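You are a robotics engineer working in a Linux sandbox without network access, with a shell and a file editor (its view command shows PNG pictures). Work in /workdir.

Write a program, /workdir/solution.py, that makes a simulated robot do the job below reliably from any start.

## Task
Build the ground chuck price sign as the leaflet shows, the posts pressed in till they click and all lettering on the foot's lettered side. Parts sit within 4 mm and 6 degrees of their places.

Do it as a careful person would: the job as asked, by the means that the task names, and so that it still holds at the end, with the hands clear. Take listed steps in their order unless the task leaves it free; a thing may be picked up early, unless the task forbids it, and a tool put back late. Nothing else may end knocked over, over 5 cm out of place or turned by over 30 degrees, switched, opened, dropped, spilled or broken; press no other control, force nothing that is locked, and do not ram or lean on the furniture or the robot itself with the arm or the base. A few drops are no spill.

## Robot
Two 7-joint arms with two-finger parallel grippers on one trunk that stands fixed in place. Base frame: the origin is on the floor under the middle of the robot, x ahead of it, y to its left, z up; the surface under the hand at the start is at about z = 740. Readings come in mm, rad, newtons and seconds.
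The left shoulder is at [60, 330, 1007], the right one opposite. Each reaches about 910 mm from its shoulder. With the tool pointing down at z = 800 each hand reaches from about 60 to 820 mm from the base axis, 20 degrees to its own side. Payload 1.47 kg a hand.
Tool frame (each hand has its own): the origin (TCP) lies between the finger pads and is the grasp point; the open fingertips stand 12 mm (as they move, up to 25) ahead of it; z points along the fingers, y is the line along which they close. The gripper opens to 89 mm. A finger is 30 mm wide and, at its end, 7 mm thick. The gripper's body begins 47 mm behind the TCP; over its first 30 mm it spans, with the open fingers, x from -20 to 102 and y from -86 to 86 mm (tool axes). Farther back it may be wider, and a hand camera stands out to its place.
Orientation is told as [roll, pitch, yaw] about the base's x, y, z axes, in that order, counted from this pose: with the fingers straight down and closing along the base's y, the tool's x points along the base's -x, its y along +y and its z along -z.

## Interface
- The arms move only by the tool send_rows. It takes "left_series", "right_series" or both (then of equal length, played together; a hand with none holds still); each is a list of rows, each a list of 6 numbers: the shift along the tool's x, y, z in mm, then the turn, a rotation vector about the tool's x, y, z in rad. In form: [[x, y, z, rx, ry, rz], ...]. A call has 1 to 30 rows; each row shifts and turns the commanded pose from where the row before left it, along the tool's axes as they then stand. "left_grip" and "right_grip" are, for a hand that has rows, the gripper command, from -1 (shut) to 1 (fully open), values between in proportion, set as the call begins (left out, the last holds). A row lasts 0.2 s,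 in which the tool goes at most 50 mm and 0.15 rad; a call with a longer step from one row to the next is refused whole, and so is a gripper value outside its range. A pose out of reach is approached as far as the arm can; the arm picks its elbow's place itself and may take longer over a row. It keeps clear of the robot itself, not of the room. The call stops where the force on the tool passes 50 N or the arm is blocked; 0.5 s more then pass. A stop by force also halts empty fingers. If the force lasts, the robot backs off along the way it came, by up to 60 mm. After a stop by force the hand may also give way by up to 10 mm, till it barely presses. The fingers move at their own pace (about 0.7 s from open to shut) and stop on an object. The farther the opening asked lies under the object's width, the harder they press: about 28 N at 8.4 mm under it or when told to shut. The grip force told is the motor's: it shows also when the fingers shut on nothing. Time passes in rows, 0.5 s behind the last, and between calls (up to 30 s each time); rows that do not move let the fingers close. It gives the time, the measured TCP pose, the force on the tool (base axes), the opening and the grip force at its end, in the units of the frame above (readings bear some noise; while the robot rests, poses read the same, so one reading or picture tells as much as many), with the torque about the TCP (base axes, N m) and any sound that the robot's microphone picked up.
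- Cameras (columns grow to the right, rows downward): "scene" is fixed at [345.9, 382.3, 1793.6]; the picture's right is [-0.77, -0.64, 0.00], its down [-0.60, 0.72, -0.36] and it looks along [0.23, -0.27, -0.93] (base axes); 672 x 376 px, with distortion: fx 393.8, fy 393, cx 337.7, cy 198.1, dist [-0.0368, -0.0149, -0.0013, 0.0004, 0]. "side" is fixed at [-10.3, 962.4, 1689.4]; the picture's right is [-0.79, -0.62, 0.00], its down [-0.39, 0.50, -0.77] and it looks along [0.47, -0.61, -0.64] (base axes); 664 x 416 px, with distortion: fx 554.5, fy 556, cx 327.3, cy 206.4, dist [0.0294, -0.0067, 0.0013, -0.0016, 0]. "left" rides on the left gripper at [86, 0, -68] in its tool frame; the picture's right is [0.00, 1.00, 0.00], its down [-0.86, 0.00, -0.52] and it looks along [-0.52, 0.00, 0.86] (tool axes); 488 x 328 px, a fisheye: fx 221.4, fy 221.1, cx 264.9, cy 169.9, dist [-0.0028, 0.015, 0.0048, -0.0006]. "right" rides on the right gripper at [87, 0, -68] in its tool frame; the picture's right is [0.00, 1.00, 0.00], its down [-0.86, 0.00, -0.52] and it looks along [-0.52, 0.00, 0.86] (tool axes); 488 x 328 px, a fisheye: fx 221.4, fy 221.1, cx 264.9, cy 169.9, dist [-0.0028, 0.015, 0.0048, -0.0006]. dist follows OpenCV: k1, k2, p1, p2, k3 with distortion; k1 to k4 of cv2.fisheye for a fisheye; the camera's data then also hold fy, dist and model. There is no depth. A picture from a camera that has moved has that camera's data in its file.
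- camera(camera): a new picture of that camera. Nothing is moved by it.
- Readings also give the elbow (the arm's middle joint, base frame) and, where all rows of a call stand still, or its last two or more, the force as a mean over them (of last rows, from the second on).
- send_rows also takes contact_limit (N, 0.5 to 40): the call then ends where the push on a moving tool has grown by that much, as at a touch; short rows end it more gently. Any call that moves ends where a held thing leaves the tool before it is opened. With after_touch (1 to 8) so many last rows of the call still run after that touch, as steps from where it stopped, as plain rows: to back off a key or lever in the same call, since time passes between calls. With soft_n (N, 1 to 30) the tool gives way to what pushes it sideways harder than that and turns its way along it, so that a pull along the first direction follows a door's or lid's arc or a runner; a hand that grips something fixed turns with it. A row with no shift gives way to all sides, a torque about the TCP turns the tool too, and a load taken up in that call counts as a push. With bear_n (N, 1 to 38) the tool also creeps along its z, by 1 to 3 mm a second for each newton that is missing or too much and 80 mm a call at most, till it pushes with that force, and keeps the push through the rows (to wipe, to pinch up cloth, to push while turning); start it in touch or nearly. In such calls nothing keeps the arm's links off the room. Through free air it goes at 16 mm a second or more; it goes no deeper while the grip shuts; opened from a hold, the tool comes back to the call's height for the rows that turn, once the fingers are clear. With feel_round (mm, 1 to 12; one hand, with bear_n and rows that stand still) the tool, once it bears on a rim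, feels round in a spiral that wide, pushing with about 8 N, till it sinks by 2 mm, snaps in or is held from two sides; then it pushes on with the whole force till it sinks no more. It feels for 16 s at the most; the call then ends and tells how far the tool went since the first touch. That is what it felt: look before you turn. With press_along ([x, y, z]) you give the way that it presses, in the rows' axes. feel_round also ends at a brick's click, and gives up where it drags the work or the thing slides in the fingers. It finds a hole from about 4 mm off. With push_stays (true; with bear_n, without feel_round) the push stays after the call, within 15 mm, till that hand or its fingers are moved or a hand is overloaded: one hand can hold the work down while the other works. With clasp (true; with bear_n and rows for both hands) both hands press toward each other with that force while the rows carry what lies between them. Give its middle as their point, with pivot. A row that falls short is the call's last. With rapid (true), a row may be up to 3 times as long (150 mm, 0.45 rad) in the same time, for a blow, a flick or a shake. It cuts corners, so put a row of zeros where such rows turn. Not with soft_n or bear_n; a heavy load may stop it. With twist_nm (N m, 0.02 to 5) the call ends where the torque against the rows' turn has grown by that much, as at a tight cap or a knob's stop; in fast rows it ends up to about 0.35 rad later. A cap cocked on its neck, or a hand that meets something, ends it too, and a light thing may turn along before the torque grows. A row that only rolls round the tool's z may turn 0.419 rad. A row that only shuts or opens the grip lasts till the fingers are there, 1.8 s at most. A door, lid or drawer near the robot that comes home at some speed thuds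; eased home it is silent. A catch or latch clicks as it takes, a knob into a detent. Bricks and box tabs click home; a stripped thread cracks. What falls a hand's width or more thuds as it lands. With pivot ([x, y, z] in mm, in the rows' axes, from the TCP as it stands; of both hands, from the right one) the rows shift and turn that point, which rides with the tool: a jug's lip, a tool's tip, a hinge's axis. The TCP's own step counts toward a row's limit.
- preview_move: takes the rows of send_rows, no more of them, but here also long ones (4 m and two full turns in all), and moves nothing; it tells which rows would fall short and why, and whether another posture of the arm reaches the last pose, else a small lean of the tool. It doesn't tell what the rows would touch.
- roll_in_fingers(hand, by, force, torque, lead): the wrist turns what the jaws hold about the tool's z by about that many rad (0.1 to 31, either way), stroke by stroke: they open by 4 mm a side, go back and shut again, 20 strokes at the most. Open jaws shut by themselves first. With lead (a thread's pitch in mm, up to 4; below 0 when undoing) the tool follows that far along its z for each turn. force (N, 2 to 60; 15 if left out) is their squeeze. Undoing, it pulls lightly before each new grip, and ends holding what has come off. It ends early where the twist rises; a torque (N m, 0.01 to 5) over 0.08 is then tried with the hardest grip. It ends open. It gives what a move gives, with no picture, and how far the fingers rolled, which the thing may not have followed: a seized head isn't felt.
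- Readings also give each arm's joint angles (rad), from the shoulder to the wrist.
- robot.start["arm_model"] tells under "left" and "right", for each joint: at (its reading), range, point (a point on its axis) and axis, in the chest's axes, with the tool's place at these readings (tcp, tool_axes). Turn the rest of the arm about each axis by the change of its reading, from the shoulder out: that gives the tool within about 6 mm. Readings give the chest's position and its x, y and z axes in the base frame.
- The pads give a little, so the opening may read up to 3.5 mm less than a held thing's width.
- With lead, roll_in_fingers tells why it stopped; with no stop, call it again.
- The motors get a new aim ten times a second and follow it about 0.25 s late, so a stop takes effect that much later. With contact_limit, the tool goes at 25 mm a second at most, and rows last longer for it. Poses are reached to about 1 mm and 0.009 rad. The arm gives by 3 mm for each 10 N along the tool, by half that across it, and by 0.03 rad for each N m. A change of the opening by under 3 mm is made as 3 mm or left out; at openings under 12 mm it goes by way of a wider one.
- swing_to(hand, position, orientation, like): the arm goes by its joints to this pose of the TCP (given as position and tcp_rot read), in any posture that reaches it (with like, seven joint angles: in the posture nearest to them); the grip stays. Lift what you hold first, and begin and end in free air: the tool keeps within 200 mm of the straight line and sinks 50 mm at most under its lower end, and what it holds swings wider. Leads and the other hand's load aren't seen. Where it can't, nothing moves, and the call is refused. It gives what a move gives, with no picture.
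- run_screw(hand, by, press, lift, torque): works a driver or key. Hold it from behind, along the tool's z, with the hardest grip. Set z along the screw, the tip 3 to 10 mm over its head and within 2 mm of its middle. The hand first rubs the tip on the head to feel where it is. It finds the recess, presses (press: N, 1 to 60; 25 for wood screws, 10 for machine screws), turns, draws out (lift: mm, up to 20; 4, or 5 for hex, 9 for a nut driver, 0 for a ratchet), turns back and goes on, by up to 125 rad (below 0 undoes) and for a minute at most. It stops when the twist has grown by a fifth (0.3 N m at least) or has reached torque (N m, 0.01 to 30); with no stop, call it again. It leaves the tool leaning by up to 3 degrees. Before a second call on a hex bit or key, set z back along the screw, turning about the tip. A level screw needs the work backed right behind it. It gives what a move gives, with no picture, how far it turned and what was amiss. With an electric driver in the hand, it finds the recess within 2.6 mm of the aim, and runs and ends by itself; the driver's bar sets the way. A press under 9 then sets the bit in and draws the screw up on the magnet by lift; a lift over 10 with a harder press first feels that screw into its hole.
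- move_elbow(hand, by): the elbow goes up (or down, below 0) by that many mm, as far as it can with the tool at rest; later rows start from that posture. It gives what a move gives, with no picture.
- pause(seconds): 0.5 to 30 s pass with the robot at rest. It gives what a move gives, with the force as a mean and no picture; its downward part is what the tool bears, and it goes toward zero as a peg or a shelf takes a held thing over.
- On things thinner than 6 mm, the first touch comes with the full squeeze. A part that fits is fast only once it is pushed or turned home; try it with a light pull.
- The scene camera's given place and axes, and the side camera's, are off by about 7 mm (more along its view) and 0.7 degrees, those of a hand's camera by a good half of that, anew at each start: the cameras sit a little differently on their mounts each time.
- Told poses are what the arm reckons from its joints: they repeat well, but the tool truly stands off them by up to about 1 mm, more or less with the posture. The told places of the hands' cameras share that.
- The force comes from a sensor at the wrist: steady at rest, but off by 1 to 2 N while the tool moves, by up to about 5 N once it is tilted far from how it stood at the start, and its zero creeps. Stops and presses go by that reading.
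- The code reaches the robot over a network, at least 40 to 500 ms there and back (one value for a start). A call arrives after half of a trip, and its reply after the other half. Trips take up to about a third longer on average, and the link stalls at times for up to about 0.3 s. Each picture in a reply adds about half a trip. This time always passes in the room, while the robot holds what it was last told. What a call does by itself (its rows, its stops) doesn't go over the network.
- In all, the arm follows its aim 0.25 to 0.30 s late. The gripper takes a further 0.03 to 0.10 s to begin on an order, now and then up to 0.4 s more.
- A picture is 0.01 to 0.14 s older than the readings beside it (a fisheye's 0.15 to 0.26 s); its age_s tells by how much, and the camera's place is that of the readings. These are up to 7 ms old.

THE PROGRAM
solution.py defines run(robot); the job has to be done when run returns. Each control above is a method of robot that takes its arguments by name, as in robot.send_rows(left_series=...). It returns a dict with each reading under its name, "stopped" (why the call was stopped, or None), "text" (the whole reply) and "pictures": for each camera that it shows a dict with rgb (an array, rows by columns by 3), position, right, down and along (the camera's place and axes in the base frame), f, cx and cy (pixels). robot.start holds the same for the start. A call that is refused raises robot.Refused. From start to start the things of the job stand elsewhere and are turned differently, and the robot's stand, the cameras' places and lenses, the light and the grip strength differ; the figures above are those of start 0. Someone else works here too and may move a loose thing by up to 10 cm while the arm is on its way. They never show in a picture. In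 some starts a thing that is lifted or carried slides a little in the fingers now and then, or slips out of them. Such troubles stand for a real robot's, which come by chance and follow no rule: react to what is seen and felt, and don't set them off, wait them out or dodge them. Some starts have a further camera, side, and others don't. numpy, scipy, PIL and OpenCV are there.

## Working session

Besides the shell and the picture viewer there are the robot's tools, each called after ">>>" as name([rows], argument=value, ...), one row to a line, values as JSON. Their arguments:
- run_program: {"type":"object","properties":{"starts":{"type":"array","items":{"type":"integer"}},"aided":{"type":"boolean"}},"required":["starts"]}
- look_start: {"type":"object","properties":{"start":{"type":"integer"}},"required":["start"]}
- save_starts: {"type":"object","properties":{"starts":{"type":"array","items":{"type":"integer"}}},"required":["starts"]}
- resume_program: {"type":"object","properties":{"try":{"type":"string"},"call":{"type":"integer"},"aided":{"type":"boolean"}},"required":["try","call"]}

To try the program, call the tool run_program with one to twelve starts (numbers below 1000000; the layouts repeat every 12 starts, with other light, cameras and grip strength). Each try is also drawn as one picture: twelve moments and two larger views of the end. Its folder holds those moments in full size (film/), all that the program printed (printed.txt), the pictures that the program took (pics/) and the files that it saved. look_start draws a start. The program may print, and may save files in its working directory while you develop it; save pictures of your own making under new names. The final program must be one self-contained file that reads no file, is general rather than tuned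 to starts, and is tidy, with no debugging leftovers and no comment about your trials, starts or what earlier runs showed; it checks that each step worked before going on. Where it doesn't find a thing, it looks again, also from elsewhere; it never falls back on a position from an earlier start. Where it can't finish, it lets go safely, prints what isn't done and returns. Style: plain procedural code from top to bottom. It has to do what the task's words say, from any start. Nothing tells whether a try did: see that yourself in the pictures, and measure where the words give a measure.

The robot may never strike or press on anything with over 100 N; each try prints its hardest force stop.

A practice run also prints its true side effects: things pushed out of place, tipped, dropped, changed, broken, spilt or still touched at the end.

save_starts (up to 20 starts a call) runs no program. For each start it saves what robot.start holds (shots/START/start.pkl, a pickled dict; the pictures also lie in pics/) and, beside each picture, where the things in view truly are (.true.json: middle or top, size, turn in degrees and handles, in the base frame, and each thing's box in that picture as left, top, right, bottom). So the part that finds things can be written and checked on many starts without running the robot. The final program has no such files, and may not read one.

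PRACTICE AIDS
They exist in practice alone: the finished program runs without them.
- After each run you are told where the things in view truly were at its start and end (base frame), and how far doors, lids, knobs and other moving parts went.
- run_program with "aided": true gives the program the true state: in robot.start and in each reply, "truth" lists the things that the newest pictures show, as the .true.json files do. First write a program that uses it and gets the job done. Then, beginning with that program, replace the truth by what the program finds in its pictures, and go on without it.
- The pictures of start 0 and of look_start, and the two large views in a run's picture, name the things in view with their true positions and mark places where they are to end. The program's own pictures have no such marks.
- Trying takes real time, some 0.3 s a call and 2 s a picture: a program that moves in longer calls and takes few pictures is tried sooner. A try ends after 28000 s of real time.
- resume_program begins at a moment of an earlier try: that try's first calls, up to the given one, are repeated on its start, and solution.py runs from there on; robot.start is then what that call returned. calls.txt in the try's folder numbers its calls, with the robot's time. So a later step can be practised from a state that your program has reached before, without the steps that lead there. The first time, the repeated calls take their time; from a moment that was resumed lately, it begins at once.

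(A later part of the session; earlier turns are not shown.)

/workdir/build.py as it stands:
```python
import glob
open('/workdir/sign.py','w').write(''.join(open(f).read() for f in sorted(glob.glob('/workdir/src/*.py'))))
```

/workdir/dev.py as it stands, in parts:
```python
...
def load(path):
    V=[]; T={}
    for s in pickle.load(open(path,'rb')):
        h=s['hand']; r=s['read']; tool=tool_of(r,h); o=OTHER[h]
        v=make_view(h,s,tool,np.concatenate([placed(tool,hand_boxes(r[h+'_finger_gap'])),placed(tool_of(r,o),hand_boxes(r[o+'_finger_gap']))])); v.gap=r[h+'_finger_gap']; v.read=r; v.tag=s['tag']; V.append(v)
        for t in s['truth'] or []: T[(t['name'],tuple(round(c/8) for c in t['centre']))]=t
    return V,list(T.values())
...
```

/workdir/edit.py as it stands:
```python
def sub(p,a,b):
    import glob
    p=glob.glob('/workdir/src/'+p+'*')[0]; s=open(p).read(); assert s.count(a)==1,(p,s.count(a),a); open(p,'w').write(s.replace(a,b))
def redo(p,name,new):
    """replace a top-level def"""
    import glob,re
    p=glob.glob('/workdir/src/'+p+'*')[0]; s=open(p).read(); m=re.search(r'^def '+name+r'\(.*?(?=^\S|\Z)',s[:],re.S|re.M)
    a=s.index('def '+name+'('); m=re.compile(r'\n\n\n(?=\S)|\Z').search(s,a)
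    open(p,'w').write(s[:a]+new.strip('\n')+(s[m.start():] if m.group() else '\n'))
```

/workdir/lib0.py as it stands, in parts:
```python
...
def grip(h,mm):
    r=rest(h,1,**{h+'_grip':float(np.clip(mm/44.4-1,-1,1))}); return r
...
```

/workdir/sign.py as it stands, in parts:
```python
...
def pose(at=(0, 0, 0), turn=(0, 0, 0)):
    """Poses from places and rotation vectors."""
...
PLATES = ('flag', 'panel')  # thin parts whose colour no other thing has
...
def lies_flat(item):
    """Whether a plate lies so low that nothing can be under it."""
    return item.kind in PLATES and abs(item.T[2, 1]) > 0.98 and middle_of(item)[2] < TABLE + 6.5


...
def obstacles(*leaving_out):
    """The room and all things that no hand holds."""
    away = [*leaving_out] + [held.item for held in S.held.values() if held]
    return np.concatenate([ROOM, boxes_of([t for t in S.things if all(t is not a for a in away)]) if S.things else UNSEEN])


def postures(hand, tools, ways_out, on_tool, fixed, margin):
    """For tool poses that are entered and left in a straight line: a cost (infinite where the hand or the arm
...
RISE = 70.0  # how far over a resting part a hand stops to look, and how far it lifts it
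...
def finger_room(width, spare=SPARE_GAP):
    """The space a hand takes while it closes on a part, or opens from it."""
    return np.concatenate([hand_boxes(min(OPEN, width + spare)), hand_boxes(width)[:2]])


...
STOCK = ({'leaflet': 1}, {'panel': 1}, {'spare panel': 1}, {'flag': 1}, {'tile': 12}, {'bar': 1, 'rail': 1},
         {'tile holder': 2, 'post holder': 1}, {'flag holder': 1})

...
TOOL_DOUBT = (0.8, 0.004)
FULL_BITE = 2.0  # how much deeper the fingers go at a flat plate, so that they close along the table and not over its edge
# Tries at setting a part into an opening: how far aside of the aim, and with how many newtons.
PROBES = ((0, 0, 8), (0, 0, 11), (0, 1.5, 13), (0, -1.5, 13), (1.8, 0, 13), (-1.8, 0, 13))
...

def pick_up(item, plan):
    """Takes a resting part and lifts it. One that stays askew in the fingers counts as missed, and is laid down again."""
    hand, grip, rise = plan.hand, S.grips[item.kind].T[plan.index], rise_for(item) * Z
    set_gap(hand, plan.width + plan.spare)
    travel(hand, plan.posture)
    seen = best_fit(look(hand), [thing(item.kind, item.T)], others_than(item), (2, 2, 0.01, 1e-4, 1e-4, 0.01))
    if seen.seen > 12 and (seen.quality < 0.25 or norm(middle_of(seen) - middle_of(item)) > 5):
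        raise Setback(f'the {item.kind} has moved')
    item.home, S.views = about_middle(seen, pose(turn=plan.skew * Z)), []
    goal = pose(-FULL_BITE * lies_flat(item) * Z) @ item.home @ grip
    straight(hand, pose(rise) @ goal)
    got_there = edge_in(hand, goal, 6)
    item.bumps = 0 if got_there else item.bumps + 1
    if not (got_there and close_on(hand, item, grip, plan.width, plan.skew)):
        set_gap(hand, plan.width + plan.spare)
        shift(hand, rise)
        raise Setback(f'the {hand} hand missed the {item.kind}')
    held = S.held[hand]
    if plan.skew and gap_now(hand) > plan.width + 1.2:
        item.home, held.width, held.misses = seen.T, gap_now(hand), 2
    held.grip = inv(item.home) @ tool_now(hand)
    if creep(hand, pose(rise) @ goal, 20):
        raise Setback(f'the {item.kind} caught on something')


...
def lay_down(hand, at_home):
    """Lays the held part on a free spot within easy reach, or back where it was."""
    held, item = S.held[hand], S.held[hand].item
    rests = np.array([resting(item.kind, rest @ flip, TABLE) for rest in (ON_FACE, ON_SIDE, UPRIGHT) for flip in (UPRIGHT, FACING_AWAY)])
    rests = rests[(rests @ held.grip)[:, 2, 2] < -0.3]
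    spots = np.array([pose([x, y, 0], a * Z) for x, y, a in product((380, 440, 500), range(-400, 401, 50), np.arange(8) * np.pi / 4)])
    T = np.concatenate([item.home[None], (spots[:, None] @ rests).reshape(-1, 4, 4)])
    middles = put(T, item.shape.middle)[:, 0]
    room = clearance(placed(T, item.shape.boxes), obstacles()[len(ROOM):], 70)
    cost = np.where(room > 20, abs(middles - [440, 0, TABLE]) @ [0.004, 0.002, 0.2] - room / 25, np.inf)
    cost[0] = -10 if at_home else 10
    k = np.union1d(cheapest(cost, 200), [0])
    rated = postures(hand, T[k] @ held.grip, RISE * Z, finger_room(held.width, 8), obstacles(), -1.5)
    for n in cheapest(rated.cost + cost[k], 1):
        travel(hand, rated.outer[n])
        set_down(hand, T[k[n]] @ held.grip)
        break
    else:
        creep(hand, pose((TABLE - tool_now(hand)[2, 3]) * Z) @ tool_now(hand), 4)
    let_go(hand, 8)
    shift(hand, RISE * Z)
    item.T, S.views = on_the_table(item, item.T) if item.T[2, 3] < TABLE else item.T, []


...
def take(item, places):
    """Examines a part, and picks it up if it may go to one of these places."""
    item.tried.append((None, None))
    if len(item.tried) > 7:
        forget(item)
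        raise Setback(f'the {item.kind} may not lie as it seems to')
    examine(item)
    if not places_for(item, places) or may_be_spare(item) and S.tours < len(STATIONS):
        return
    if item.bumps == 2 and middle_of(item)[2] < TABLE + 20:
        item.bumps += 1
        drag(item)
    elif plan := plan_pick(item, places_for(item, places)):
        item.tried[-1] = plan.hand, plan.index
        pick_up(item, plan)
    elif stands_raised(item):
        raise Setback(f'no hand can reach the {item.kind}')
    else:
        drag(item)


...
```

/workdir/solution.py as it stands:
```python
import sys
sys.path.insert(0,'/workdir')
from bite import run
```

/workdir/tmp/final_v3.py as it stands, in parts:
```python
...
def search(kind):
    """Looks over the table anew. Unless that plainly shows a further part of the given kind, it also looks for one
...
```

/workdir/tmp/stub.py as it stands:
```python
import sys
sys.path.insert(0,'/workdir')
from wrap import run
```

>>> run_program(starts=[15600], aided=true)

```text
start 15600: the program ran to its end; ended at 2295 s after 1370 calls; force stops 1, the hardest at 50 N; side effects: none; picture: runs/032_start15600/film.png
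truly, at the start (base frame, mm): price rail middle [663.0, 366.0, 751.0], turned 91.0 degrees; dollar tile middle [381.0, -215.0, 746.0], turned 12.0 degrees; figure three tile middle [586.0, -316.0, 746.0], turned -175.0 degrees; point tile middle [588.0, -197.0, 772.0], turned -106.0 degrees; figure nine tile middle [710.0, 24.0, 746.0], turned -95.0 degrees; figure eight tile middle [730.0, -96.0, 746.0], turned 175.0 degrees; ground chuck panel middle [594.0, 387.0, 774.0], turned -87.0 degrees; cross bar middle [733.0, 433.0, 755.0], turned -88.0 degrees; offer flag middle [725.0, 142.0, 777.0], turned -111.0 degrees; grooved post middle [817.0, -51.0, 828.0], turned -82.0 degrees; grooved post middle [825.0, -110.0, 828.0], turned -82.0 degrees; figure four tile middle [528.0, -198.0, 781.0], turned -90.0 degrees; ground round panel middle [508.0, 430.0, 774.0], turned -90.0 degrees; panel holder middle [508.0, 430.0, 748.0], turned -90.0 degrees; tile holder middle [528.0, -230.0, 750.0], turned -90.0 degrees; sign foot middle [608.0, 100.0, 758.0], turned -90.0 degrees
truly, at the end (base frame, mm): price rail middle [663.0, 366.0, 751.0], turned 91.0 degrees; dollar tile middle [381.0, -215.0, 746.0], turned 12.0 degrees; figure three tile middle [586.0, -316.0, 746.0], turned -175.0 degrees; point tile middle [588.0, -197.0, 772.0], turned -106.0 degrees; figure nine tile middle [710.0, 24.0, 746.0], turned -95.0 degrees; figure eight tile middle [730.0, -96.0, 746.0], turned 175.0 degrees; ground chuck panel middle [431.0, -28.0, 743.0], turned 30.0 degrees; cross bar middle [733.0, 433.0, 755.0], turned -88.0 degrees; offer flag middle [725.0, 142.0, 777.0], turned -111.0 degrees; grooved post middle [817.0, -51.0, 828.0], turned -82.0 degrees; grooved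 post middle [825.0, -110.0, 828.0], turned -82.0 degrees; sign foot middle [608.0, 100.0, 758.0], turned -90.0 degrees; figure four tile middle [528.0, -198.0, 781.0], turned -90.0 degrees; flag holder middle [725.0, 142.0, 750.0], turned -111.0 degrees; tile holder middle [528.0, -230.0, 750.0], turned -90.0 degrees; figure seven tile middle [633.0, -198.0, 781.0], turned -90.0 degrees
Setback: the left hand missed the panel.
Setback: the left hand missed the panel.
Setback: the panel slipped out of the left hand.
Setback: the left hand missed the panel.
Setback: the left hand missed the panel.
Setback: index 0 is out of bounds for axis 0 with size 0.
Setback: the left hand missed the panel.
Setback: the left hand missed the panel.
Setback: the left hand missed the panel.
Setback: the left hand missed the panel.
Setback: the left hand missed the panel.
Setback: the panel slipped out of the left hand.
Setback: the left hand missed the panel.
Setback: the panel slipped out of the left hand.
Setback: the left hand missed the panel.
Setback: the panel slipped out of the left hand.
Setback: the left hand missed the panel.
Setback: the panel slipped out of the left hand.
Setback: the left hand missed the panel.
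Setback: the left hand missed the panel.
Setback: the left hand missed the panel.
Setback: the left hand missed the panel.
Setback: the panel has moved.
Setback: the left hand missed the panel.
Setback: the panel has moved.
{0: '...mmm....m.', 2: '...........?', -1.5: 'mmmmmmmmmmmmm', 3.5: '......?......'}
calls 1370 pics 221 real 1627 cpu 103 built 1
```

```bash
cd /workdir && cp tmp/final_v3.py solution.py; python - <<'EOF'
import re
L=[re.sub(r'\s+',' ',l).replace('[ ','[').replace(' ]',']').strip() for l in open('/workdir/runs/032_start15600/log.txt')]
out={}
for i,l in enumerate(L):
    if l.startswith('BITE'):
        j=next(k for k in range(i,len(L)) if L[k].startswith('< pick_up'))
        S=[re.match(r'# \d+ send_ \w \[(.*?)\] F \[(.*?)\] gap ([\d.]+) (.*)',x) for x in L[i:j]]; S=[s for s in S if s]
        k=[n for n,s in enumerate(S) if 'contact_limit=6' in s[4]]
        if not k or k[-1]+1>=len(S): continue
        k=k[-1]; out.setdefault(l,[]).append('%s%s>%s/%s%s'%(S[k][1].split()[2][1:],'S'*('stopped' in S[k][4]),S[k+1][1].split()[2][1:],S[k+1][2].split()[2],'m'*(float(S[k+1][3])<5)))
for k,v in out.items(): print(k,' '.join(v))
for i,l in enumerate(L):
    if re.search(r'50 N|passed|blocked',l): print(*[x[:200] for x in L[i-4:i+2]],sep='\n')
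print([l[:90] for l in L if 'truth' in l][:14])
EOF
```

```text
BITE 0 63.4>63.8/0.9 63.3>64./-0.5 63.3>63.5/-0.6 64.1>67.5/0.5m 63.8>67.3/6.7m 64.2>67.3/6.1m 63.5>63.9/-0.4 63.>63.2/-0.9 63.6>63.8/-0.4 63.5>63.8/-0.7 64.3>67.7/3.9m 63.1>63.4/-1.3
BITE 2 61.7>62./-0.3 61.9>62./-0.8 61.6>61.9/-1. 61.8>61.9/-1.1 61.9>62.1/-0.8 62.2>62.1/-1. 61.>61.2/1.2 62.8>63./-0.7 61.4>61.6/2.7 61.8>61.9/-0.6 61.7>61.9/-1.1
BITE -1.5 65.3>67.5/3.4m 64.7>67.7/4.2m 65.5>67.4/2.9m 65.2>68.6/3.7 65.1>67.5/2.3m 65.3>67.3/4.6m 64.4>67.5/5.m 65.6>67.4/3.3m 65.1>67.4/4.4m 65.>67.6/3.4m 65.4>67.4/3.m 65.3>67.7/3.1m 64.8>67.3/2.4m
BITE 3.5 60.2>60.3/-0.7 60.3>60.5/-0.5 61.8>61.8/0.7 60.2>59.9/-1. 60.5>60.5/-0.5 60.2>60.4/2.5 59.8>60.1/-0.7 59.7>60./-1.3 60.2>60.2/-0.8 61.5>61.7/-0.9 60.1>60.3/-0.5 59.9>60.3/-1.1 60.1>60.3/-1.3
# 535 swing l [394.7 70.9 833.9] F [0.2 0.5 -1.1] gap 66.3 dq0.09
@ view 86 left call 537
# 538 send_ l [391.7 69.7 836.2] F [0.3 0.3 -1.1] gap 66.3 n1
# 539 send_ l [391.6 70.8 765.2] F [0.2 0.7 -0.7] gap 66.3 n15 contact_limit=6
# 540 send_ l [392.9 69.3 768.6] F [1.2 0.4 3.7] gap 7.6 n1 stopped in row 1 (left hand): the force on the tool passed its limit at 50 N (the readings are from after the stop); the commanded pose is n
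# 541 send_ l [393.4 69.4 768.8] F [0.5 0.4 -1.1] gap 65.9 n1
['truth sign foot est-true [-2.49 1.75 -0.] yaw -90.0 tilt 0 est yaw -90.3 tilt 0.0', 'truth ground chuck panel est-true [-1.75 -0. -0.] yaw -87.0 tilt 0 est yaw -87.3 tilt 0.2', 'truth ground chuck panel est-true [0.04 0.26 0.] yaw -84.0 tilt 90 est yaw -84.2 tilt 90.0', 'truth ground chuck panel est-true [-0.13 0.07 -0.] yaw -115.0 tilt 90 est yaw -114.6 tilt ', 'truth ground chuck panel est-true [0.1 0.16 -0.] yaw -113.0 tilt 90 est yaw -113.0 tilt 90', 'truth ground chuck panel est-true [0.54 0.4 0.] yaw -118.0 tilt 90 est yaw -117.8 tilt 90.', 'truth ground chuck panel est-true [0.02 -0.15 -0.] yaw -75.0 tilt 90 est yaw -75.0 tilt 90', 'truth ground chuck panel est-true [-1.14 1.66 -0.] yaw -71.0 tilt 90 est yaw -71.4 tilt 90', 'truth ground chuck panel est-true [-0.18 1.24 -0.] yaw -71.0 tilt 90 est yaw -71.1 tilt 90', 'truth ground chuck panel est-true [-0.18 0.99 -0.] yaw -69.0 tilt 90 est yaw -69.7 tilt 90', 'truth ground chuck panel est-true [1.15 0.21 -0.] yaw -85.0 tilt 90 est yaw -85.2 tilt 90.', 'truth ground chuck panel est-true [0.16 -0.01 -0.] yaw -92.0 tilt 90 est yaw -91.7 tilt 90', 'truth ground chuck panel est-true [-0.1 -0.72 -0.] yaw -96.0 tilt 90 est yaw -96.5 tilt 90', 'truth ground chuck panel est-true [-0.22 1.28 -0.] yaw -85.0 tilt 90 est yaw -84.9 tilt 90']
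```

```bash
cd /workdir && cat > tmp/e38.py <<'EOF'
import sys; sys.path.insert(0,'/workdir')
from edit import *
sub('h_','''FULL_BITE = 2.0  # how much deeper the fingers go at a flat plate, so that they close along the table and not over its edge
''','''FULL_BITE = 3.0  # how much deeper the fingers go at a plate's thin edges, so that they do not ride over them
''')
sub('h_','''    goal = pose(-FULL_BITE * lies_flat(item) * Z) @ item.home @ grip
''','''    goal = pose(-extra_bite(item, grip) * Z) @ item.home @ grip
''')
sub('h_','''def pick_up(item, plan):''','''def extra_bite(item, grip):
    return FULL_BITE if item.kind in PLATES and abs(grip[2, 1]) > 0.9 else 0.0


def pick_up(item, plan):''')
sub('h_','''    rated = postures(hand, T[k] @ held.grip, RISE * Z, finger_room(held.width, 8), obstacles(), -1.5)
''','''    tools = pose(extra_bite(item, held.grip) * Z) @ T[k] @ held.grip
    rated = postures(hand, tools, RISE * Z, finger_room(held.width, 8), obstacles(), -1.5)
''')
sub('g_','''{'tile holder': 2, 'post holder': 1}, {'flag holder': 1})''','''{'tile holder': 2, 'post holder': 1}, {'panel holder': 2}, {'flag holder': 1})''')
sub('i_','''    """Examines a part, and picks it up if it may go to one of these places."""''','''    """Examines a part, and picks it up if it may go to one of these places. One that lies hemmed in is drawn out first."""''')
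EOF
python tmp/e38.py && python build.py && python tmp/lint.py && diff tmp/final_v3.py sign.py; cat inject.json; cat tmp/st.py | head -30; cat tmp/bench.py | head -30
```

```text
unused []
S unset set() lines 2271 longest 139
658a659,663
> def lies_flat(item):
>     """Whether a plate lies so low that nothing can be under it."""
>     return item.kind in PLATES and abs(item.T[2, 1]) > 0.98 and middle_of(item)[2] < TABLE + 6.5
> 
> 
1452c1457
<          {'tile holder': 2, 'post holder': 1}, {'flag holder': 1})
---
>          {'tile holder': 2, 'post holder': 1}, {'panel holder': 2}, {'flag holder': 1})
1611a1617,1621
> def levelled(item):
>     """The pose in which a plate that leans a little would lie flat."""
>     return on_the_table(item, about_middle(item, pose(turn=np.cross(item.T[:3, 1] * np.sign(item.T[2, 1]), Z))))
> 
> 
1652a1663,1664
>     if lies_flat(best):
>         best.T = best_fit(views, [thing(item.kind, levelled(best))], others, (1, 1, 0.01, 1e-4, 1e-4, 0.01), (2, 2)).T
1722a1735
> FULL_BITE = 3.0  # how much deeper the fingers go at a plate's thin edges, so that they do not ride over them
1827a1841,1844
> def extra_bite(item, grip):
>     return FULL_BITE if item.kind in PLATES and abs(grip[2, 1]) > 0.9 else 0.0
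> 
> 
1837c1854
<     goal = item.home @ grip
---
>     goal = pose(-extra_bite(item, grip) * Z) @ item.home @ grip
1939c1956,1957
<     rated = postures(hand, T[k] @ held.grip, RISE * Z, finger_room(held.width, 8), obstacles(), -1.5)
---
>     tools = pose(extra_bite(item, held.grip) * Z) @ T[k] @ held.grip
>     rated = postures(hand, tools, RISE * Z, finger_room(held.width, 8), obstacles(), -1.5)
2140c2158
<     """Examines a part, and picks it up if it may go to one of these places."""
---
>     """Examines a part, and picks it up if it may go to one of these places. One that lies hemmed in is drawn out first."""
2148c2166,2169
<     if plan := plan_pick(item, places_for(item, places)):
---
>     if item.bumps == 2 and middle_of(item)[2] < TABLE + 20:
>         item.bumps += 1
>         drag(item)
>     elif plan := plan_pick(item, places_for(item, places)):
{"36": {"post": [1, 0.5]}, "37": {"post": [1, 1.0], "bar": [1, 0.3]}, "38": {"post": [2, 0.6], "flag": [1, 1.0]}, "39": {"panel": [1, 1.0]}, "40": {"rail": [1, 1.0]}, "41": {"tile": [3, 1.0], "bar": [1, 1.0]}, "42": {"panel": [1, 0.8]}, "43": {"flag": [1, 0.8]}, "44": {"post": [1, 0.3]}, "45": {"rail": [1, 0.8]}, "46": {"bar": [1, 0.6]}, "47": {"tile": [6, 1.0], "panel": [2, 1.0]}, "54": {"put1tile": [1, 2, 15], "put2tile": [6, 3, 0], "putflag": [2, 5, 0]}, "55": {"putpost": [2, 6, 0], "put1tile": [4, 1, -12], "putbar": [2, 3, 6]}, "56": {"putrail": [2, 4, 0], "put1tile": [5, 0, 6], "putpanel": [2, 4, 0]}, "57": {"putpost": [3, 0, 14], "put1tile": [2, 5, 3], "put2tile": [9, -2, 8], "putflag": [1, 0, 12]}, "58": {"putrail": [1, 0, 9], "putpanel": [1, 0, 10], "putbar": [1, 6, 0]}, "59": {"put1tile": [3, -3, 19], "put2tile": [8, 4, 0], "putflag": [2, -4, 6]}, "60": {"putpost": [1, 10, -8], "putrail": [1, 8, 0], "putbar":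 [1, 9, 5]}, "61": {"post": [1, 0.9], "putpanel": [1, 7, 0], "putflag": [1, 9, 0]}, "62": {"putpost": [3, -9, 0], "putrail": [1, -7, 12], "put1tile": [3, 8, 0]}, "63": {"putpanel": [1, -8, 6], "putbar": [1, -10, -15], "putflag": [1, -8, 10]}}# first stock of every run, against the truth
from dev import *
import glob, multiprocessing as mp, time
def one(d):
    V=load_run(d); views=[V[i] for i in range(16)]; restore(V[16]); t0=time.time()
    S.foot=find(scan(views,table_zone(views)),['foot'],[],0.15); S.things,S.sign=[S.foot],[S.foot]; take_stock(views)
    T={(t['name'],tuple(t['centre'])):t for v in views for t in v.s['truth']}.values(); out=[]; used=set()
    for t in T:
        k=kind_of(t['name']); c=[x for x in S.things if x.kind==k or 'holder' in k and 'holder' in x.kind]
        x=min(c,key=lambda x:norm(middle_of(x)-t['centre']),default=None); e=norm(middle_of(x)-t['centre']) if x else 999
        if e<15: used.add(id(x))
        if e>5: out.append(f"{t['name']} {e:.0f}")
    out+=[f'extra {x.kind} {middle_of(x).round()}' for x in S.things if id(x) not in used]
    return d.split('/')[-1]+' '+str(table_zone(views).ravel())+' %.0fs '%(time.time()-t0)+'; '.join(out)
if __name__=='__main__':
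    for r in mp.Pool(2).map(one,sorted(sum([glob.glob(f'/workdir/runs/{p}*') for p in sys.argv[1:]],[]))): print(r)
"""replays the settle calls of examine in aided runs; saves errors against truth"""
from dev import *
import re,glob,json,time,multiprocessing as mp
def cases(d):
    out=[]; cur=None
    for l in open(d+'/log.txt'):
        s=l.strip()
        m=re.match(r'> examine <([a-z ]+?) (\S*) ?\[(.*?)\]',s)
        if m: cur=dict(kind=m[1],at=[float(x) for x in m[3].split()],views=[],n=0); continue
        if cur is None: continue
        if s.startswith('@ view'): cur['views'].append(int(s.split()[2]))
        elif s.startswith('> settle'): cur['n']=len(cur['views'])
        elif s.startswith('< examine'):
            if cur['n']: cur['views']=cur['views'][:cur['n']]; out.append(cur)
            cur=None
    return out
def one(d):
    V=load_run(d); res=[]; tried={}
    for c in cases(d):
        if c['kind']=='foot' or (KINDS and c['kind'] not in KINDS): continue
        views=[V[i] for i in c['views']]
        for v in views: v.slack=Record(T=np.eye(4)); v.labels=None
        restore(views[0]); S.views=views; S.random=np.random.default_rng(0)
        if not loose(c['kind']): continue
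        item=min(loose(c['kind']),key=lambda t:norm(middle_of(t)-c['at']))
        T=[t for v in views for t in v.s['truth'] or [] if kind_of(t['name'])==c['kind']]
        t0=time.process_time()
        for n in range(2,len(views)+1): q=settle(item,views[:n])
        t=min(T,key=lambda t:norm(middle_of(item)-t['centre']),default=None)
        res.append(dict(run=d.split('/')[-1],views=c['views'],kind=c['kind'],q=float(q),err=float(norm(middle_of(item)-t['centre'])) if t else -1,tilt=t and t['tilt'],
```

```bash
cd /workdir; ./py tmp/st.py 022 | cut -c1-200; tail -12 tmp/bench.py; cat tmp/bshow.py; ls -t tmp/*.json | head -5
```

```text
022_start72 [ 194. -548.  990.  752.] 25s ground chuck panel 13; panel holder 13
022_start73 [ 194. -648.  990.  648.] 24s 
022_start74 [ 194. -548.  990.  752.] 24s 
022_start75 [ 194. -648.  990.  652.] 23s 
022_start76 [ 194. -648.  990.  652.] 26s 
022_start77 [ 194. -548.  990.  752.] 26s 
022_start78 [ 194. -452.  990.  848.] 25s 
022_start79 [ 194. -648.  990.  652.] 25s 
022_start80 [ 194. -600.  990.  700.] 25s figure eight tile 8
022_start81 [ 194. -648.  990.  652.] 26s 
022_start82 [ 190. -648.  990.  652.] 24s 
022_start83 [ 194. -496.  990.  800.] 25s 
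        t=min(T,key=lambda t:norm(middle_of(item)-t['centre']),default=None)
        res.append(dict(run=d.split('/')[-1],views=c['views'],kind=c['kind'],q=float(q),err=float(norm(middle_of(item)-t['centre'])) if t else -1,tilt=t and t['tilt'],
             est=float(np.degrees(np.arccos(np.clip(item.T[2,2],-1,1)))),cpu=time.process_time()-t0))
    return res
KINDS=sys.argv[3:]
if __name__=='__main__':
    D=[d for p in sys.argv[2].split(',') for d in sorted(glob.glob(f'/workdir/runs/{p}*')) if glob.glob(d+'/views.pkl')]
    with mp.Pool(min(len(D),__import__('os').cpu_count())) as p: R=sum(p.map(one,D,1),[])
    json.dump(R,open(f'/workdir/tmp/bench_{sys.argv[1]}.json','w'))
    for k in sorted({r['kind'] for r in R}):
        r=[x for x in R if x['kind']==k]
        print(k,len(r),'good',sum(x['q']>=.3 and 0<=x['err']<3.5 for x in r),'wrong',sum(x['q']>=.3 and not 0<=x['err']<3.5 for x in r),'lost-but-there',sum(x['q']<.3 and 0<=x['err']<30 for x in r),'gone',sum(x['q']<.3 and not 0<=x['err']<30 for x in r),'cpu %.1f'%np.mean([x['cpu'] for x in r]))
import json,sys
A=json.load(open(f'/workdir/tmp/bench_{sys.argv[1]}.json'))
B={ (r['run'],r['views'][0]):r for r in json.load(open(f'/workdir/tmp/bench_{sys.argv[2]}.json'))} if len(sys.argv)>2 else None
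good=lambda r:r['q']>=.3 and 0<=r['err']<3.5
for r in A:
    b=B.get((r['run'],r['views'][0])) if B else None
    if B and not b: continue
    if not good(r) and not (r['q']<.3 and not 0<=r['err']<30 and (not b or b['q']<.3)) or b and good(r)!=good(b):
        print(r['run'],r['views'][0],len(r['views']),r['kind'],'tilt',r['tilt'],'| q%.2f err %.1f est %.0f'%(r['q'],r['err'],r['est']),'| q%.2f err %.1f est %.0f'%(b['q'],b['err'],b['est']) if b else '')
tmp/seatchecks.json
tmp/bench_new.json
tmp/bench_old.json
```

```bash
cd /workdir && cp sign.py tmp/cand_v4.py && cp tmp/final_v3.py sign.py && (timeout 270 ./py tmp/bench.py v3 031,021_start58,021_start60,028_start42,028_start58,027_start61 panel flag); cp tmp/cand_v4.py sign.py && (timeout 270 ./py tmp/bench.py v4 031,021_start58,021_start60,028_start42,028_start58,027_start61 panel flag); python - <<'EOF'
import json
A=json.load(open('/workdir/tmp/bench_v3.json')); B=json.load(open('/workdir/tmp/bench_v4.json'))
for a,b in zip(A,B):
    if abs(a['est']-b['est'])>.5 or abs(a['err']-b['err'])>.7: print(a['run'],a['kind'],'true tilt',a['tilt'],'| %.1f err %.1f | %.1f err %.1f'%(a['est'],a['err'],b['est'],b['err']))
EOF
cmp sign.py tmp/cand_v4.py
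```

```text
flag 22 good 19 wrong 3 lost-but-there 0 gone 0 cpu 2.0
panel 28 good 28 wrong 0 lost-but-there 0 gone 0 cpu 1.0
flag 22 good 19 wrong 3 lost-but-there 0 gone 0 cpu 2.1
panel 28 good 28 wrong 0 lost-but-there 0 gone 0 cpu 1.0
```

```bash
cd /workdir && python - <<'EOF'
import json
A=json.load(open('/workdir/tmp/bench_v3.json')); B=json.load(open('/workdir/tmp/bench_v4.json'))
for a,b in zip(A,B):
    if a['run'][:3]=='031' or a['run'][:11]=='021_start58': print(a['run'],a['kind'],'true tilt',a['tilt'],'| q%.2f %.1f err %.1f | %.1f err %.1f'%(a['q'],a['est'],a['err'],b['est'],b['err']))
EOF
cat py; ls runs/031_start15600
```

```text
031_start15600 panel true tilt 90 | q0.70 90.0 err 0.5 | 90.0 err 0.5
031_start15600 panel true tilt 90 | q0.79 90.0 err 0.8 | 90.0 err 0.8
031_start15600 panel true tilt 90 | q0.57 90.0 err 2.1 | 90.0 err 2.1
031_start15600 panel true tilt 90 | q0.69 90.0 err 1.0 | 90.0 err 1.0
031_start15600 panel true tilt 90 | q0.85 90.0 err 1.0 | 90.0 err 1.0
031_start15600 panel true tilt 90 | q0.84 90.0 err 0.8 | 90.0 err 0.8
031_start15600 panel true tilt 90 | q0.88 90.0 err 0.6 | 90.0 err 0.6
021_start58 panel true tilt 0 | q0.86 0.1 err 1.1 | 0.1 err 1.1
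021_start58 panel true tilt 90 | q0.56 90.0 err 0.9 | 90.0 err 0.9
021_start58 panel true tilt 90 | q0.65 90.0 err 1.1 | 90.0 err 1.1
021_start58 panel true tilt 90 | q0.81 90.0 err 0.8 | 90.0 err 0.8
021_start58 panel true tilt 90 | q0.74 90.0 err 0.5 | 90.0 err 0.5
021_start58 panel true tilt 90 | q0.84 90.0 err 1.2 | 90.0 err 1.2
021_start58 flag true tilt 0 | q0.75 0.1 err 0.7 | 0.1 err 0.7
#!/bin/bash
cd /workdir; python build.py; PYTHONPATH=/workdir:$PYTHONPATH python "$@"
calls.txt
film
film.png
log.txt
pics
printed.txt
solution.py
start.pkl
views.pkl
```

```bash
cd /workdir && cp tmp/final_v3.py sign.py && PYTHONPATH=/workdir timeout 400 python tmp/bench.py v3 031,021_start58,021_start60,028_start42,028_start58,027_start61 panel flag; PYTHONPATH=/workdir python tmp/st.py 022_start72 022_start80; python build.py; cmp sign.py tmp/cand_v4.py; python - <<'EOF'
import json
A=json.load(open('/workdir/tmp/bench_v3.json')); B=json.load(open('/workdir/tmp/bench_v4.json'))
for a,b in zip(A,B):
    if abs(a['est']-b['est'])>.5 or abs(a['err']-b['err'])>.7: print(a['run'],a['kind'],'true tilt',a['tilt'],'| %.1f err %.1f | %.1f err %.1f'%(a['est'],a['err'],b['est'],b['err']))
EOF
cp tmp/stub.py solution.py
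```

```text
Traceback (most recent call last):
  File "/workdir/tmp/bench.py", line 2, in <module>
    from dev import *
  File "/workdir/dev.py", line 2, in <module>
    import pickle, numpy as np, cv2, sign
ModuleNotFoundError: No module named 'cv2'
Traceback (most recent call last):
  File "/workdir/tmp/st.py", line 2, in <module>
    from dev import *
  File "/workdir/dev.py", line 2, in <module>
    import pickle, numpy as np, cv2, sign
ModuleNotFoundError: No module named 'cv2'
```

>>> run_program(starts=[39,42,60,63], aided=true)

```text
start 39: the program ran to its end; ended at 2347 s after 1469 calls; force stops 0; side effects: none; picture: runs/033_start39/film.png
truly, at the start (base frame, mm): price rail middle [693.0, 395.0, 751.0], turned 101.0 degrees; dollar tile middle [423.0, -87.0, 746.0], turned 120.0 degrees; figure three tile middle [383.0, -342.0, 746.0], turned -72.0 degrees; point tile middle [815.0, -1.0, 746.0], turned -48.0 degrees; figure nine tile middle [457.0, 52.0, 746.0], turned 122.0 degrees; figure eight tile middle [630.0, -562.0, 746.0], turned 102.0 degrees; ground chuck panel middle [607.0, 333.0, 774.0], turned -84.0 degrees; cross bar middle [754.0, 361.0, 755.0], turned -91.0 degrees; offer flag middle [718.0, 11.0, 777.0], turned -100.0 degrees; grooved post middle [726.0, -180.0, 828.0], turned -75.0 degrees; grooved post middle [741.0, -238.0, 828.0], turned -75.0 degrees; figure four tile middle [528.0, -298.0, 781.0], turned -90.0 degrees; sign foot middle [608.0, 0.0, 758.0], turned -90.0 degrees; figure seven tile middle [633.0, -298.0, 781.0], turned -90.0 degrees; tile holder middle [528.0, -330.0, 750.0], turned -90.0 degrees; ground round panel middle [508.0, 330.0, 774.0], turned -90.0 degrees
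truly, at the end (base frame, mm): price rail middle [608.0, 0.0, 787.0], turned -90.0 degrees; dollar tile middle [609.0, 78.0, 818.0], turned -90.0 degrees; figure three tile middle [609.0, 39.0, 818.0], turned -90.0 degrees; point tile middle [609.0, 0.0, 818.0], turned -90.0 degrees; figure nine tile middle [609.0, -39.0, 818.0], turned -90.0 degrees; figure eight tile middle [609.0, -78.0, 818.0], turned -90.0 degrees; ground chuck panel middle [608.0, 1.0, 876.0], turned -90.0 degrees; cross bar middle [608.0, 1.0, 918.0], turned -90.0 degrees; offer flag middle [608.0, 0.0, 949.0], turned -90.0 degrees; grooved post middle [608.0, 115.0, 835.0], turned 90.0 degrees; grooved post middle [608.0, -115.0, 835.0], turned -90.0 degrees; figure six tile middle [528.0, -426.0, 780.0], turned -90.0 degrees; ground round panel middle [508.0, 330.0, 774.0], turned -90.0 degrees; panel holder middle [508.0, 330.0, 748.0], turned -90.0 degrees; figure four tile middle [528.0, -298.0, 781.0], turned -90.0 degrees; tile holder middle [528.0, -330.0, 750.0], turned -90.0 degrees
Setback: the tile slipped out of the right hand.
Setback: the post slipped out of the right hand.
Setback: the left hand missed the rail.
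Setback: the tile has moved.
Setback: the tile may not lie as it seems to.
inject panel [ 608.  331. 1022.]
Setback: the panel slipped out of the left hand.
Setback: the panel is not in its seat.
Setback: the left hand missed the panel.
Setback: the left hand missed the panel.
The sign is built.
calls 1469 pics 283 real 1611 cpu 182 built 12

start 42: the program ran to its end; ended at 1572 s after 998 calls; force stops 0; side effects: none; picture: runs/033_start42/film.png
truly, at the start (base frame, mm): price rail middle [670.0, 564.0, 751.0], turned 82.0 degrees; dollar tile middle [386.0, -45.0, 746.0], turned -111.0 degrees; figure three tile middle [731.0, 68.0, 746.0], turned -173.0 degrees; point tile middle [482.0, 255.0, 746.0], turned -171.0 degrees; figure nine tile middle [523.0, 133.0, 746.0], turned -9.0 degrees; figure eight tile middle [628.0, -337.0, 746.0], turned -76.0 degrees; ground chuck panel middle [592.0, 535.0, 774.0], turned -94.0 degrees; cross bar middle [739.0, 444.0, 755.0], turned -85.0 degrees; offer flag middle [723.0, 192.0, 777.0], turned -103.0 degrees; grooved post middle [763.0, -53.0, 828.0], turned -92.0 degrees; grooved post middle [761.0, -113.0, 828.0], turned -92.0 degrees; figure four tile middle [508.0, -134.0, 781.0], turned -80.0 degrees; figure seven tile middle [633.0, -98.0, 781.0], turned -90.0 degrees; tile holder middle [514.0, -165.0, 750.0], turned -80.0 degrees; tile holder middle [633.0, -130.0, 750.0], turned -90.0 degrees; ground round panel middle [508.0, 530.0, 774.0], turned -90.0 degrees
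truly, at the end (base frame, mm): price rail middle [608.0, 201.0, 787.0], turned -90.0 degrees; dollar tile middle [609.0, 279.0, 818.0], turned -90.0 degrees; figure three tile middle [609.0, 240.0, 818.0], turned -90.0 degrees; point tile middle [608.0, 201.0, 818.0], turned -91.0 degrees; figure nine tile middle [608.0, 162.0, 818.0], turned -90.0 degrees; figure eight tile middle [608.0, 123.0, 818.0], turned -90.0 degrees; ground chuck panel middle [608.0, 201.0, 876.0], turned -90.0 degrees; cross bar middle [608.0, 201.0, 918.0], turned -90.0 degrees; offer flag middle [608.0, 201.0, 949.0], turned -90.0 degrees; grooved post middle [608.0, 315.0, 835.0], turned -90.0 degrees; grooved post middle [608.0, 85.0, 835.0], turned -90.0 degrees; ground round panel middle [506.0, 530.0, 774.0], turned -91.0 degrees; panel holder middle [506.0, 530.0, 748.0], turned -91.0 degrees; panel holder middle [592.0, 535.0, 748.0], turned -94.0 degrees
Setback: the post has slid in the fingers.
Setback: the right hand missed the tile.
Setback: the right hand missed the tile.
inject panel [596. 535. 997.]
Setback: the panel slipped out of the left hand.
Setback: the panel is not in its seat.
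The sign is built.
calls 998 pics 195 real 1100 cpu 111 built 12

start 60: the program ran to its end; ended at 4771 s after 2752 calls; force stops 0; side effects: sign four tipped; sign bar on the floor; tile holder0 was pushed out of place; sign four was pushed out of place; sign rail was dropped, not set down; sign bar was dropped, not set down; picture: runs/033_start60/film.png
truly, at the start (base frame, mm): price rail middle [663.0, 366.0, 751.0], turned 91.0 degrees; dollar tile middle [381.0, -215.0, 746.0], turned 12.0 degrees; figure three tile middle [586.0, -316.0, 746.0], turned -175.0 degrees; point tile middle [588.0, -197.0, 772.0], turned -106.0 degrees; figure nine tile middle [710.0, 24.0, 746.0], turned -95.0 degrees; figure eight tile middle [730.0, -96.0, 746.0], turned 175.0 degrees; ground chuck panel middle [594.0, 387.0, 774.0], turned -87.0 degrees; cross bar middle [733.0, 433.0, 755.0], turned -88.0 degrees; offer flag middle [725.0, 142.0, 777.0], turned -111.0 degrees; grooved post middle [817.0, -51.0, 828.0], turned -82.0 degrees; grooved post middle [825.0, -110.0, 828.0], turned -82.0 degrees; figure four tile middle [528.0, -198.0, 781.0], turned -90.0 degrees; tile holder middle [528.0, -230.0, 750.0], turned -90.0 degrees; figure six tile middle [528.0, -326.0, 780.0], turned -90.0 degrees; figure seven tile middle [633.0, -198.0, 781.0], turned -90.0 degrees; tile holder middle [633.0, -230.0, 750.0], turned -90.0 degrees
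truly, at the end (base frame, mm): price rail middle [608.0, 100.0, 787.0], turned -90.0 degrees; dollar tile middle [608.0, 177.0, 818.0], turned -90.0 degrees; figure three tile middle [608.0, 139.0, 818.0], turned -90.0 degrees; point tile middle [609.0, 100.0, 818.0], turned -90.0 degrees; figure nine tile middle [609.0, 61.0, 818.0], turned -90.0 degrees; figure eight tile middle [609.0, 22.0, 818.0], turned -90.0 degrees; ground chuck panel middle [608.0, 100.0, 876.0], turned -90.0 degrees; cross bar middle [242.0, -973.0, 13.0], turned -108.0 degrees; offer flag middle [734.0, 142.0, 777.0], turned -103.0 degrees; grooved post middle [609.0, -15.0, 835.0], turned 90.0 degrees; grooved post middle [608.0, 215.0, 835.0], turned -90.0 degrees; ground round panel middle [508.0, 430.0, 774.0], turned -90.0 degrees; panel holder middle [508.0, 430.0, 748.0], turned -90.0 degrees; panel holder middle [593.0, 387.0, 748.0], turned -87.0 degrees
inject post [613. 209. 983.]
Setback: the post slipped out of the right hand.
Setback: the post is not in its seat.
Setback: the post has slid in the fingers.
Setback: the post has slid in the fingers.
Setback: the post slipped out of the left hand.
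Setback: the post is not in its seat.
Setback: the post has slid in the fingers.
inject rail [617. 100. 977.]
Setback: the rail slipped out of the left hand.
Setback: the rail is not in its seat.
Setback: the left hand missed the rail.
Setback: the left hand missed the rail.
Setback: no hand can reach the rail.
Setback: the left hand missed the rail.
Setback: the left hand missed the rail.
Setback: the left hand missed the rail.
Setback: the rail may not lie as it seems to.
inject bar [616. 106. 987.]
Setback: the bar slipped out of the left hand.
Setback: the bar is not in its seat.
Setback: the bar did not go in.
Setback: the bar has slid in the fingers.
Setback: the sign is not where it was.
Setback: the bar did not go in.
Setback: the bar is not where it was.
Setback: the bar is not where it was.
Setback: the bar is not where it was.
Setback: the bar is not where it was.
Setback: the bar has moved.
Setback: the bar has moved.
Setback: the bar is not where it was.
Setback: the bar is not where it was.
Not done: bar, flag
calls 2752 pics 585 real 3516 cpu 725 built 10

start 63: the program ran to its end; ended at 2579 s after 1620 calls; force stops 0; side effects: none; picture: runs/033_start63/film.png
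truly, at the start (base frame, mm): price rail middle [693.0, 395.0, 751.0], turned 101.0 degrees; dollar tile middle [423.0, -86.0, 746.0], turned 120.0 degrees; figure three tile middle [383.0, -342.0, 746.0], turned -72.0 degrees; point tile middle [815.0, -1.0, 746.0], turned -48.0 degrees; figure nine tile middle [457.0, 52.0, 746.0], turned 122.0 degrees; figure eight tile middle [631.0, -562.0, 746.0], turned 102.0 degrees; ground chuck panel middle [607.0, 333.0, 774.0], turned -83.0 degrees; cross bar middle [754.0, 362.0, 755.0], turned -91.0 degrees; offer flag middle [718.0, 12.0, 777.0], turned -100.0 degrees; grooved post middle [726.0, -179.0, 828.0], turned -75.0 degrees; grooved post middle [741.0, -237.0, 828.0], turned -75.0 degrees; figure four tile middle [528.0, -298.0, 781.0], turned -90.0 degrees; ground round panel middle [508.0, 330.0, 774.0], turned -90.0 degrees; tile holder middle [528.0, -330.0, 750.0], turned -90.0 degrees; sign foot middle [608.0, 0.0, 758.0], turned -90.0 degrees; figure seven tile middle [633.0, -298.0, 781.0], turned -90.0 degrees
truly, at the end (base frame, mm): price rail middle [608.0, 0.0, 787.0], turned -90.0 degrees; dollar tile middle [608.0, 78.0, 818.0], turned -90.0 degrees; figure three tile middle [608.0, 39.0, 818.0], turned -90.0 degrees; point tile middle [609.0, 0.0, 818.0], turned -90.0 degrees; figure nine tile middle [608.0, -39.0, 818.0], turned -90.0 degrees; figure eight tile middle [609.0, -78.0, 818.0], turned -90.0 degrees; ground chuck panel middle [608.0, 1.0, 876.0], turned -90.0 degrees; cross bar middle [608.0, 0.0, 918.0], turned 90.0 degrees; offer flag middle [608.0, 0.0, 949.0], turned -90.0 degrees; grooved post middle [608.0, 115.0, 835.0], turned 90.0 degrees; grooved post middle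 [608.0, -115.0, 835.0], turned -90.0 degrees; figure six tile middle [528.0, -426.0, 780.0], turned -90.0 degrees; ground round panel middle [508.0, 330.0, 774.0], turned -90.0 degrees; panel holder middle [508.0, 330.0, 748.0], turned -90.0 degrees; figure four tile middle [528.0, -298.0, 781.0], turned -90.0 degrees; tile holder middle [528.0, -330.0, 750.0], turned -90.0 degrees
Setback: the tile slipped out of the left hand.
Setback: the tile slipped out of the right hand.
Setback: the tile is not in its seat.
inject panel [ 601.    5. 1009.]
Setback: the panel slipped out of the left hand.
Setback: the panel is not in its seat.
Setback: the panel has moved.
Setback: the panel has slid in the fingers.
inject bar [598. -15. 987.]
Setback: the bar slipped out of the left hand.
Setback: the bar is not in its seat.
Setback: the bar has moved.
Setback: the right hand missed the bar.
inject flag [ 600.   12. 1031.]
Setback: the flag slipped out of the left hand.
Setback: the flag is not in its seat.
The sign is built.
calls 1620 pics 321 real 1815 cpu 205 built 12
```

```bash
cd /workdir; cp tmp/final_v3.py solution.py; cp tmp/final_v3.py sign.py && PYTHONPATH=/workdir:$PYTHONPATH timeout 400 python tmp/bench.py v3 031,021_start58,021_start60,028_start42,028_start58,027_start61 panel flag; PYTHONPATH=/workdir:$PYTHONPATH python tmp/st.py 022_start72 022_start80; python build.py; cmp sign.py tmp/cand_v4.py; python - <<'EOF'
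import json
A=json.load(open('/workdir/tmp/bench_v3.json')); B=json.load(open('/workdir/tmp/bench_v4.json'))
for a,b in zip(A,B):
    if abs(a['est']-b['est'])>.5 or abs(a['err']-b['err'])>.7: print(a['run'],a['kind'],'true tilt',a['tilt'],'| %.1f err %.1f | %.1f err %.1f'%(a['est'],a['err'],b['est'],b['err']))
EOF
```

```text
flag 22 good 19 wrong 3 lost-but-there 0 gone 0 cpu 2.1
panel 28 good 28 wrong 0 lost-but-there 0 gone 0 cpu 1.0
022_start72 [ 194. -548.  990.  752.] 25s ground chuck panel 13; panel holder 13
022_start80 [ 194. -600.  990.  700.] 25s figure eight tile 8
031_start15600 panel true tilt 90 | 94.5 err 2.4 | 90.0 err 0.5
031_start15600 panel true tilt 90 | 84.1 err 1.9 | 90.0 err 0.8
031_start15600 panel true tilt 90 | 84.1 err 2.1 | 90.0 err 2.1
031_start15600 panel true tilt 90 | 92.2 err 1.5 | 90.0 err 1.0
021_start58 panel true tilt 90 | 94.3 err 3.2 | 90.0 err 0.8
```

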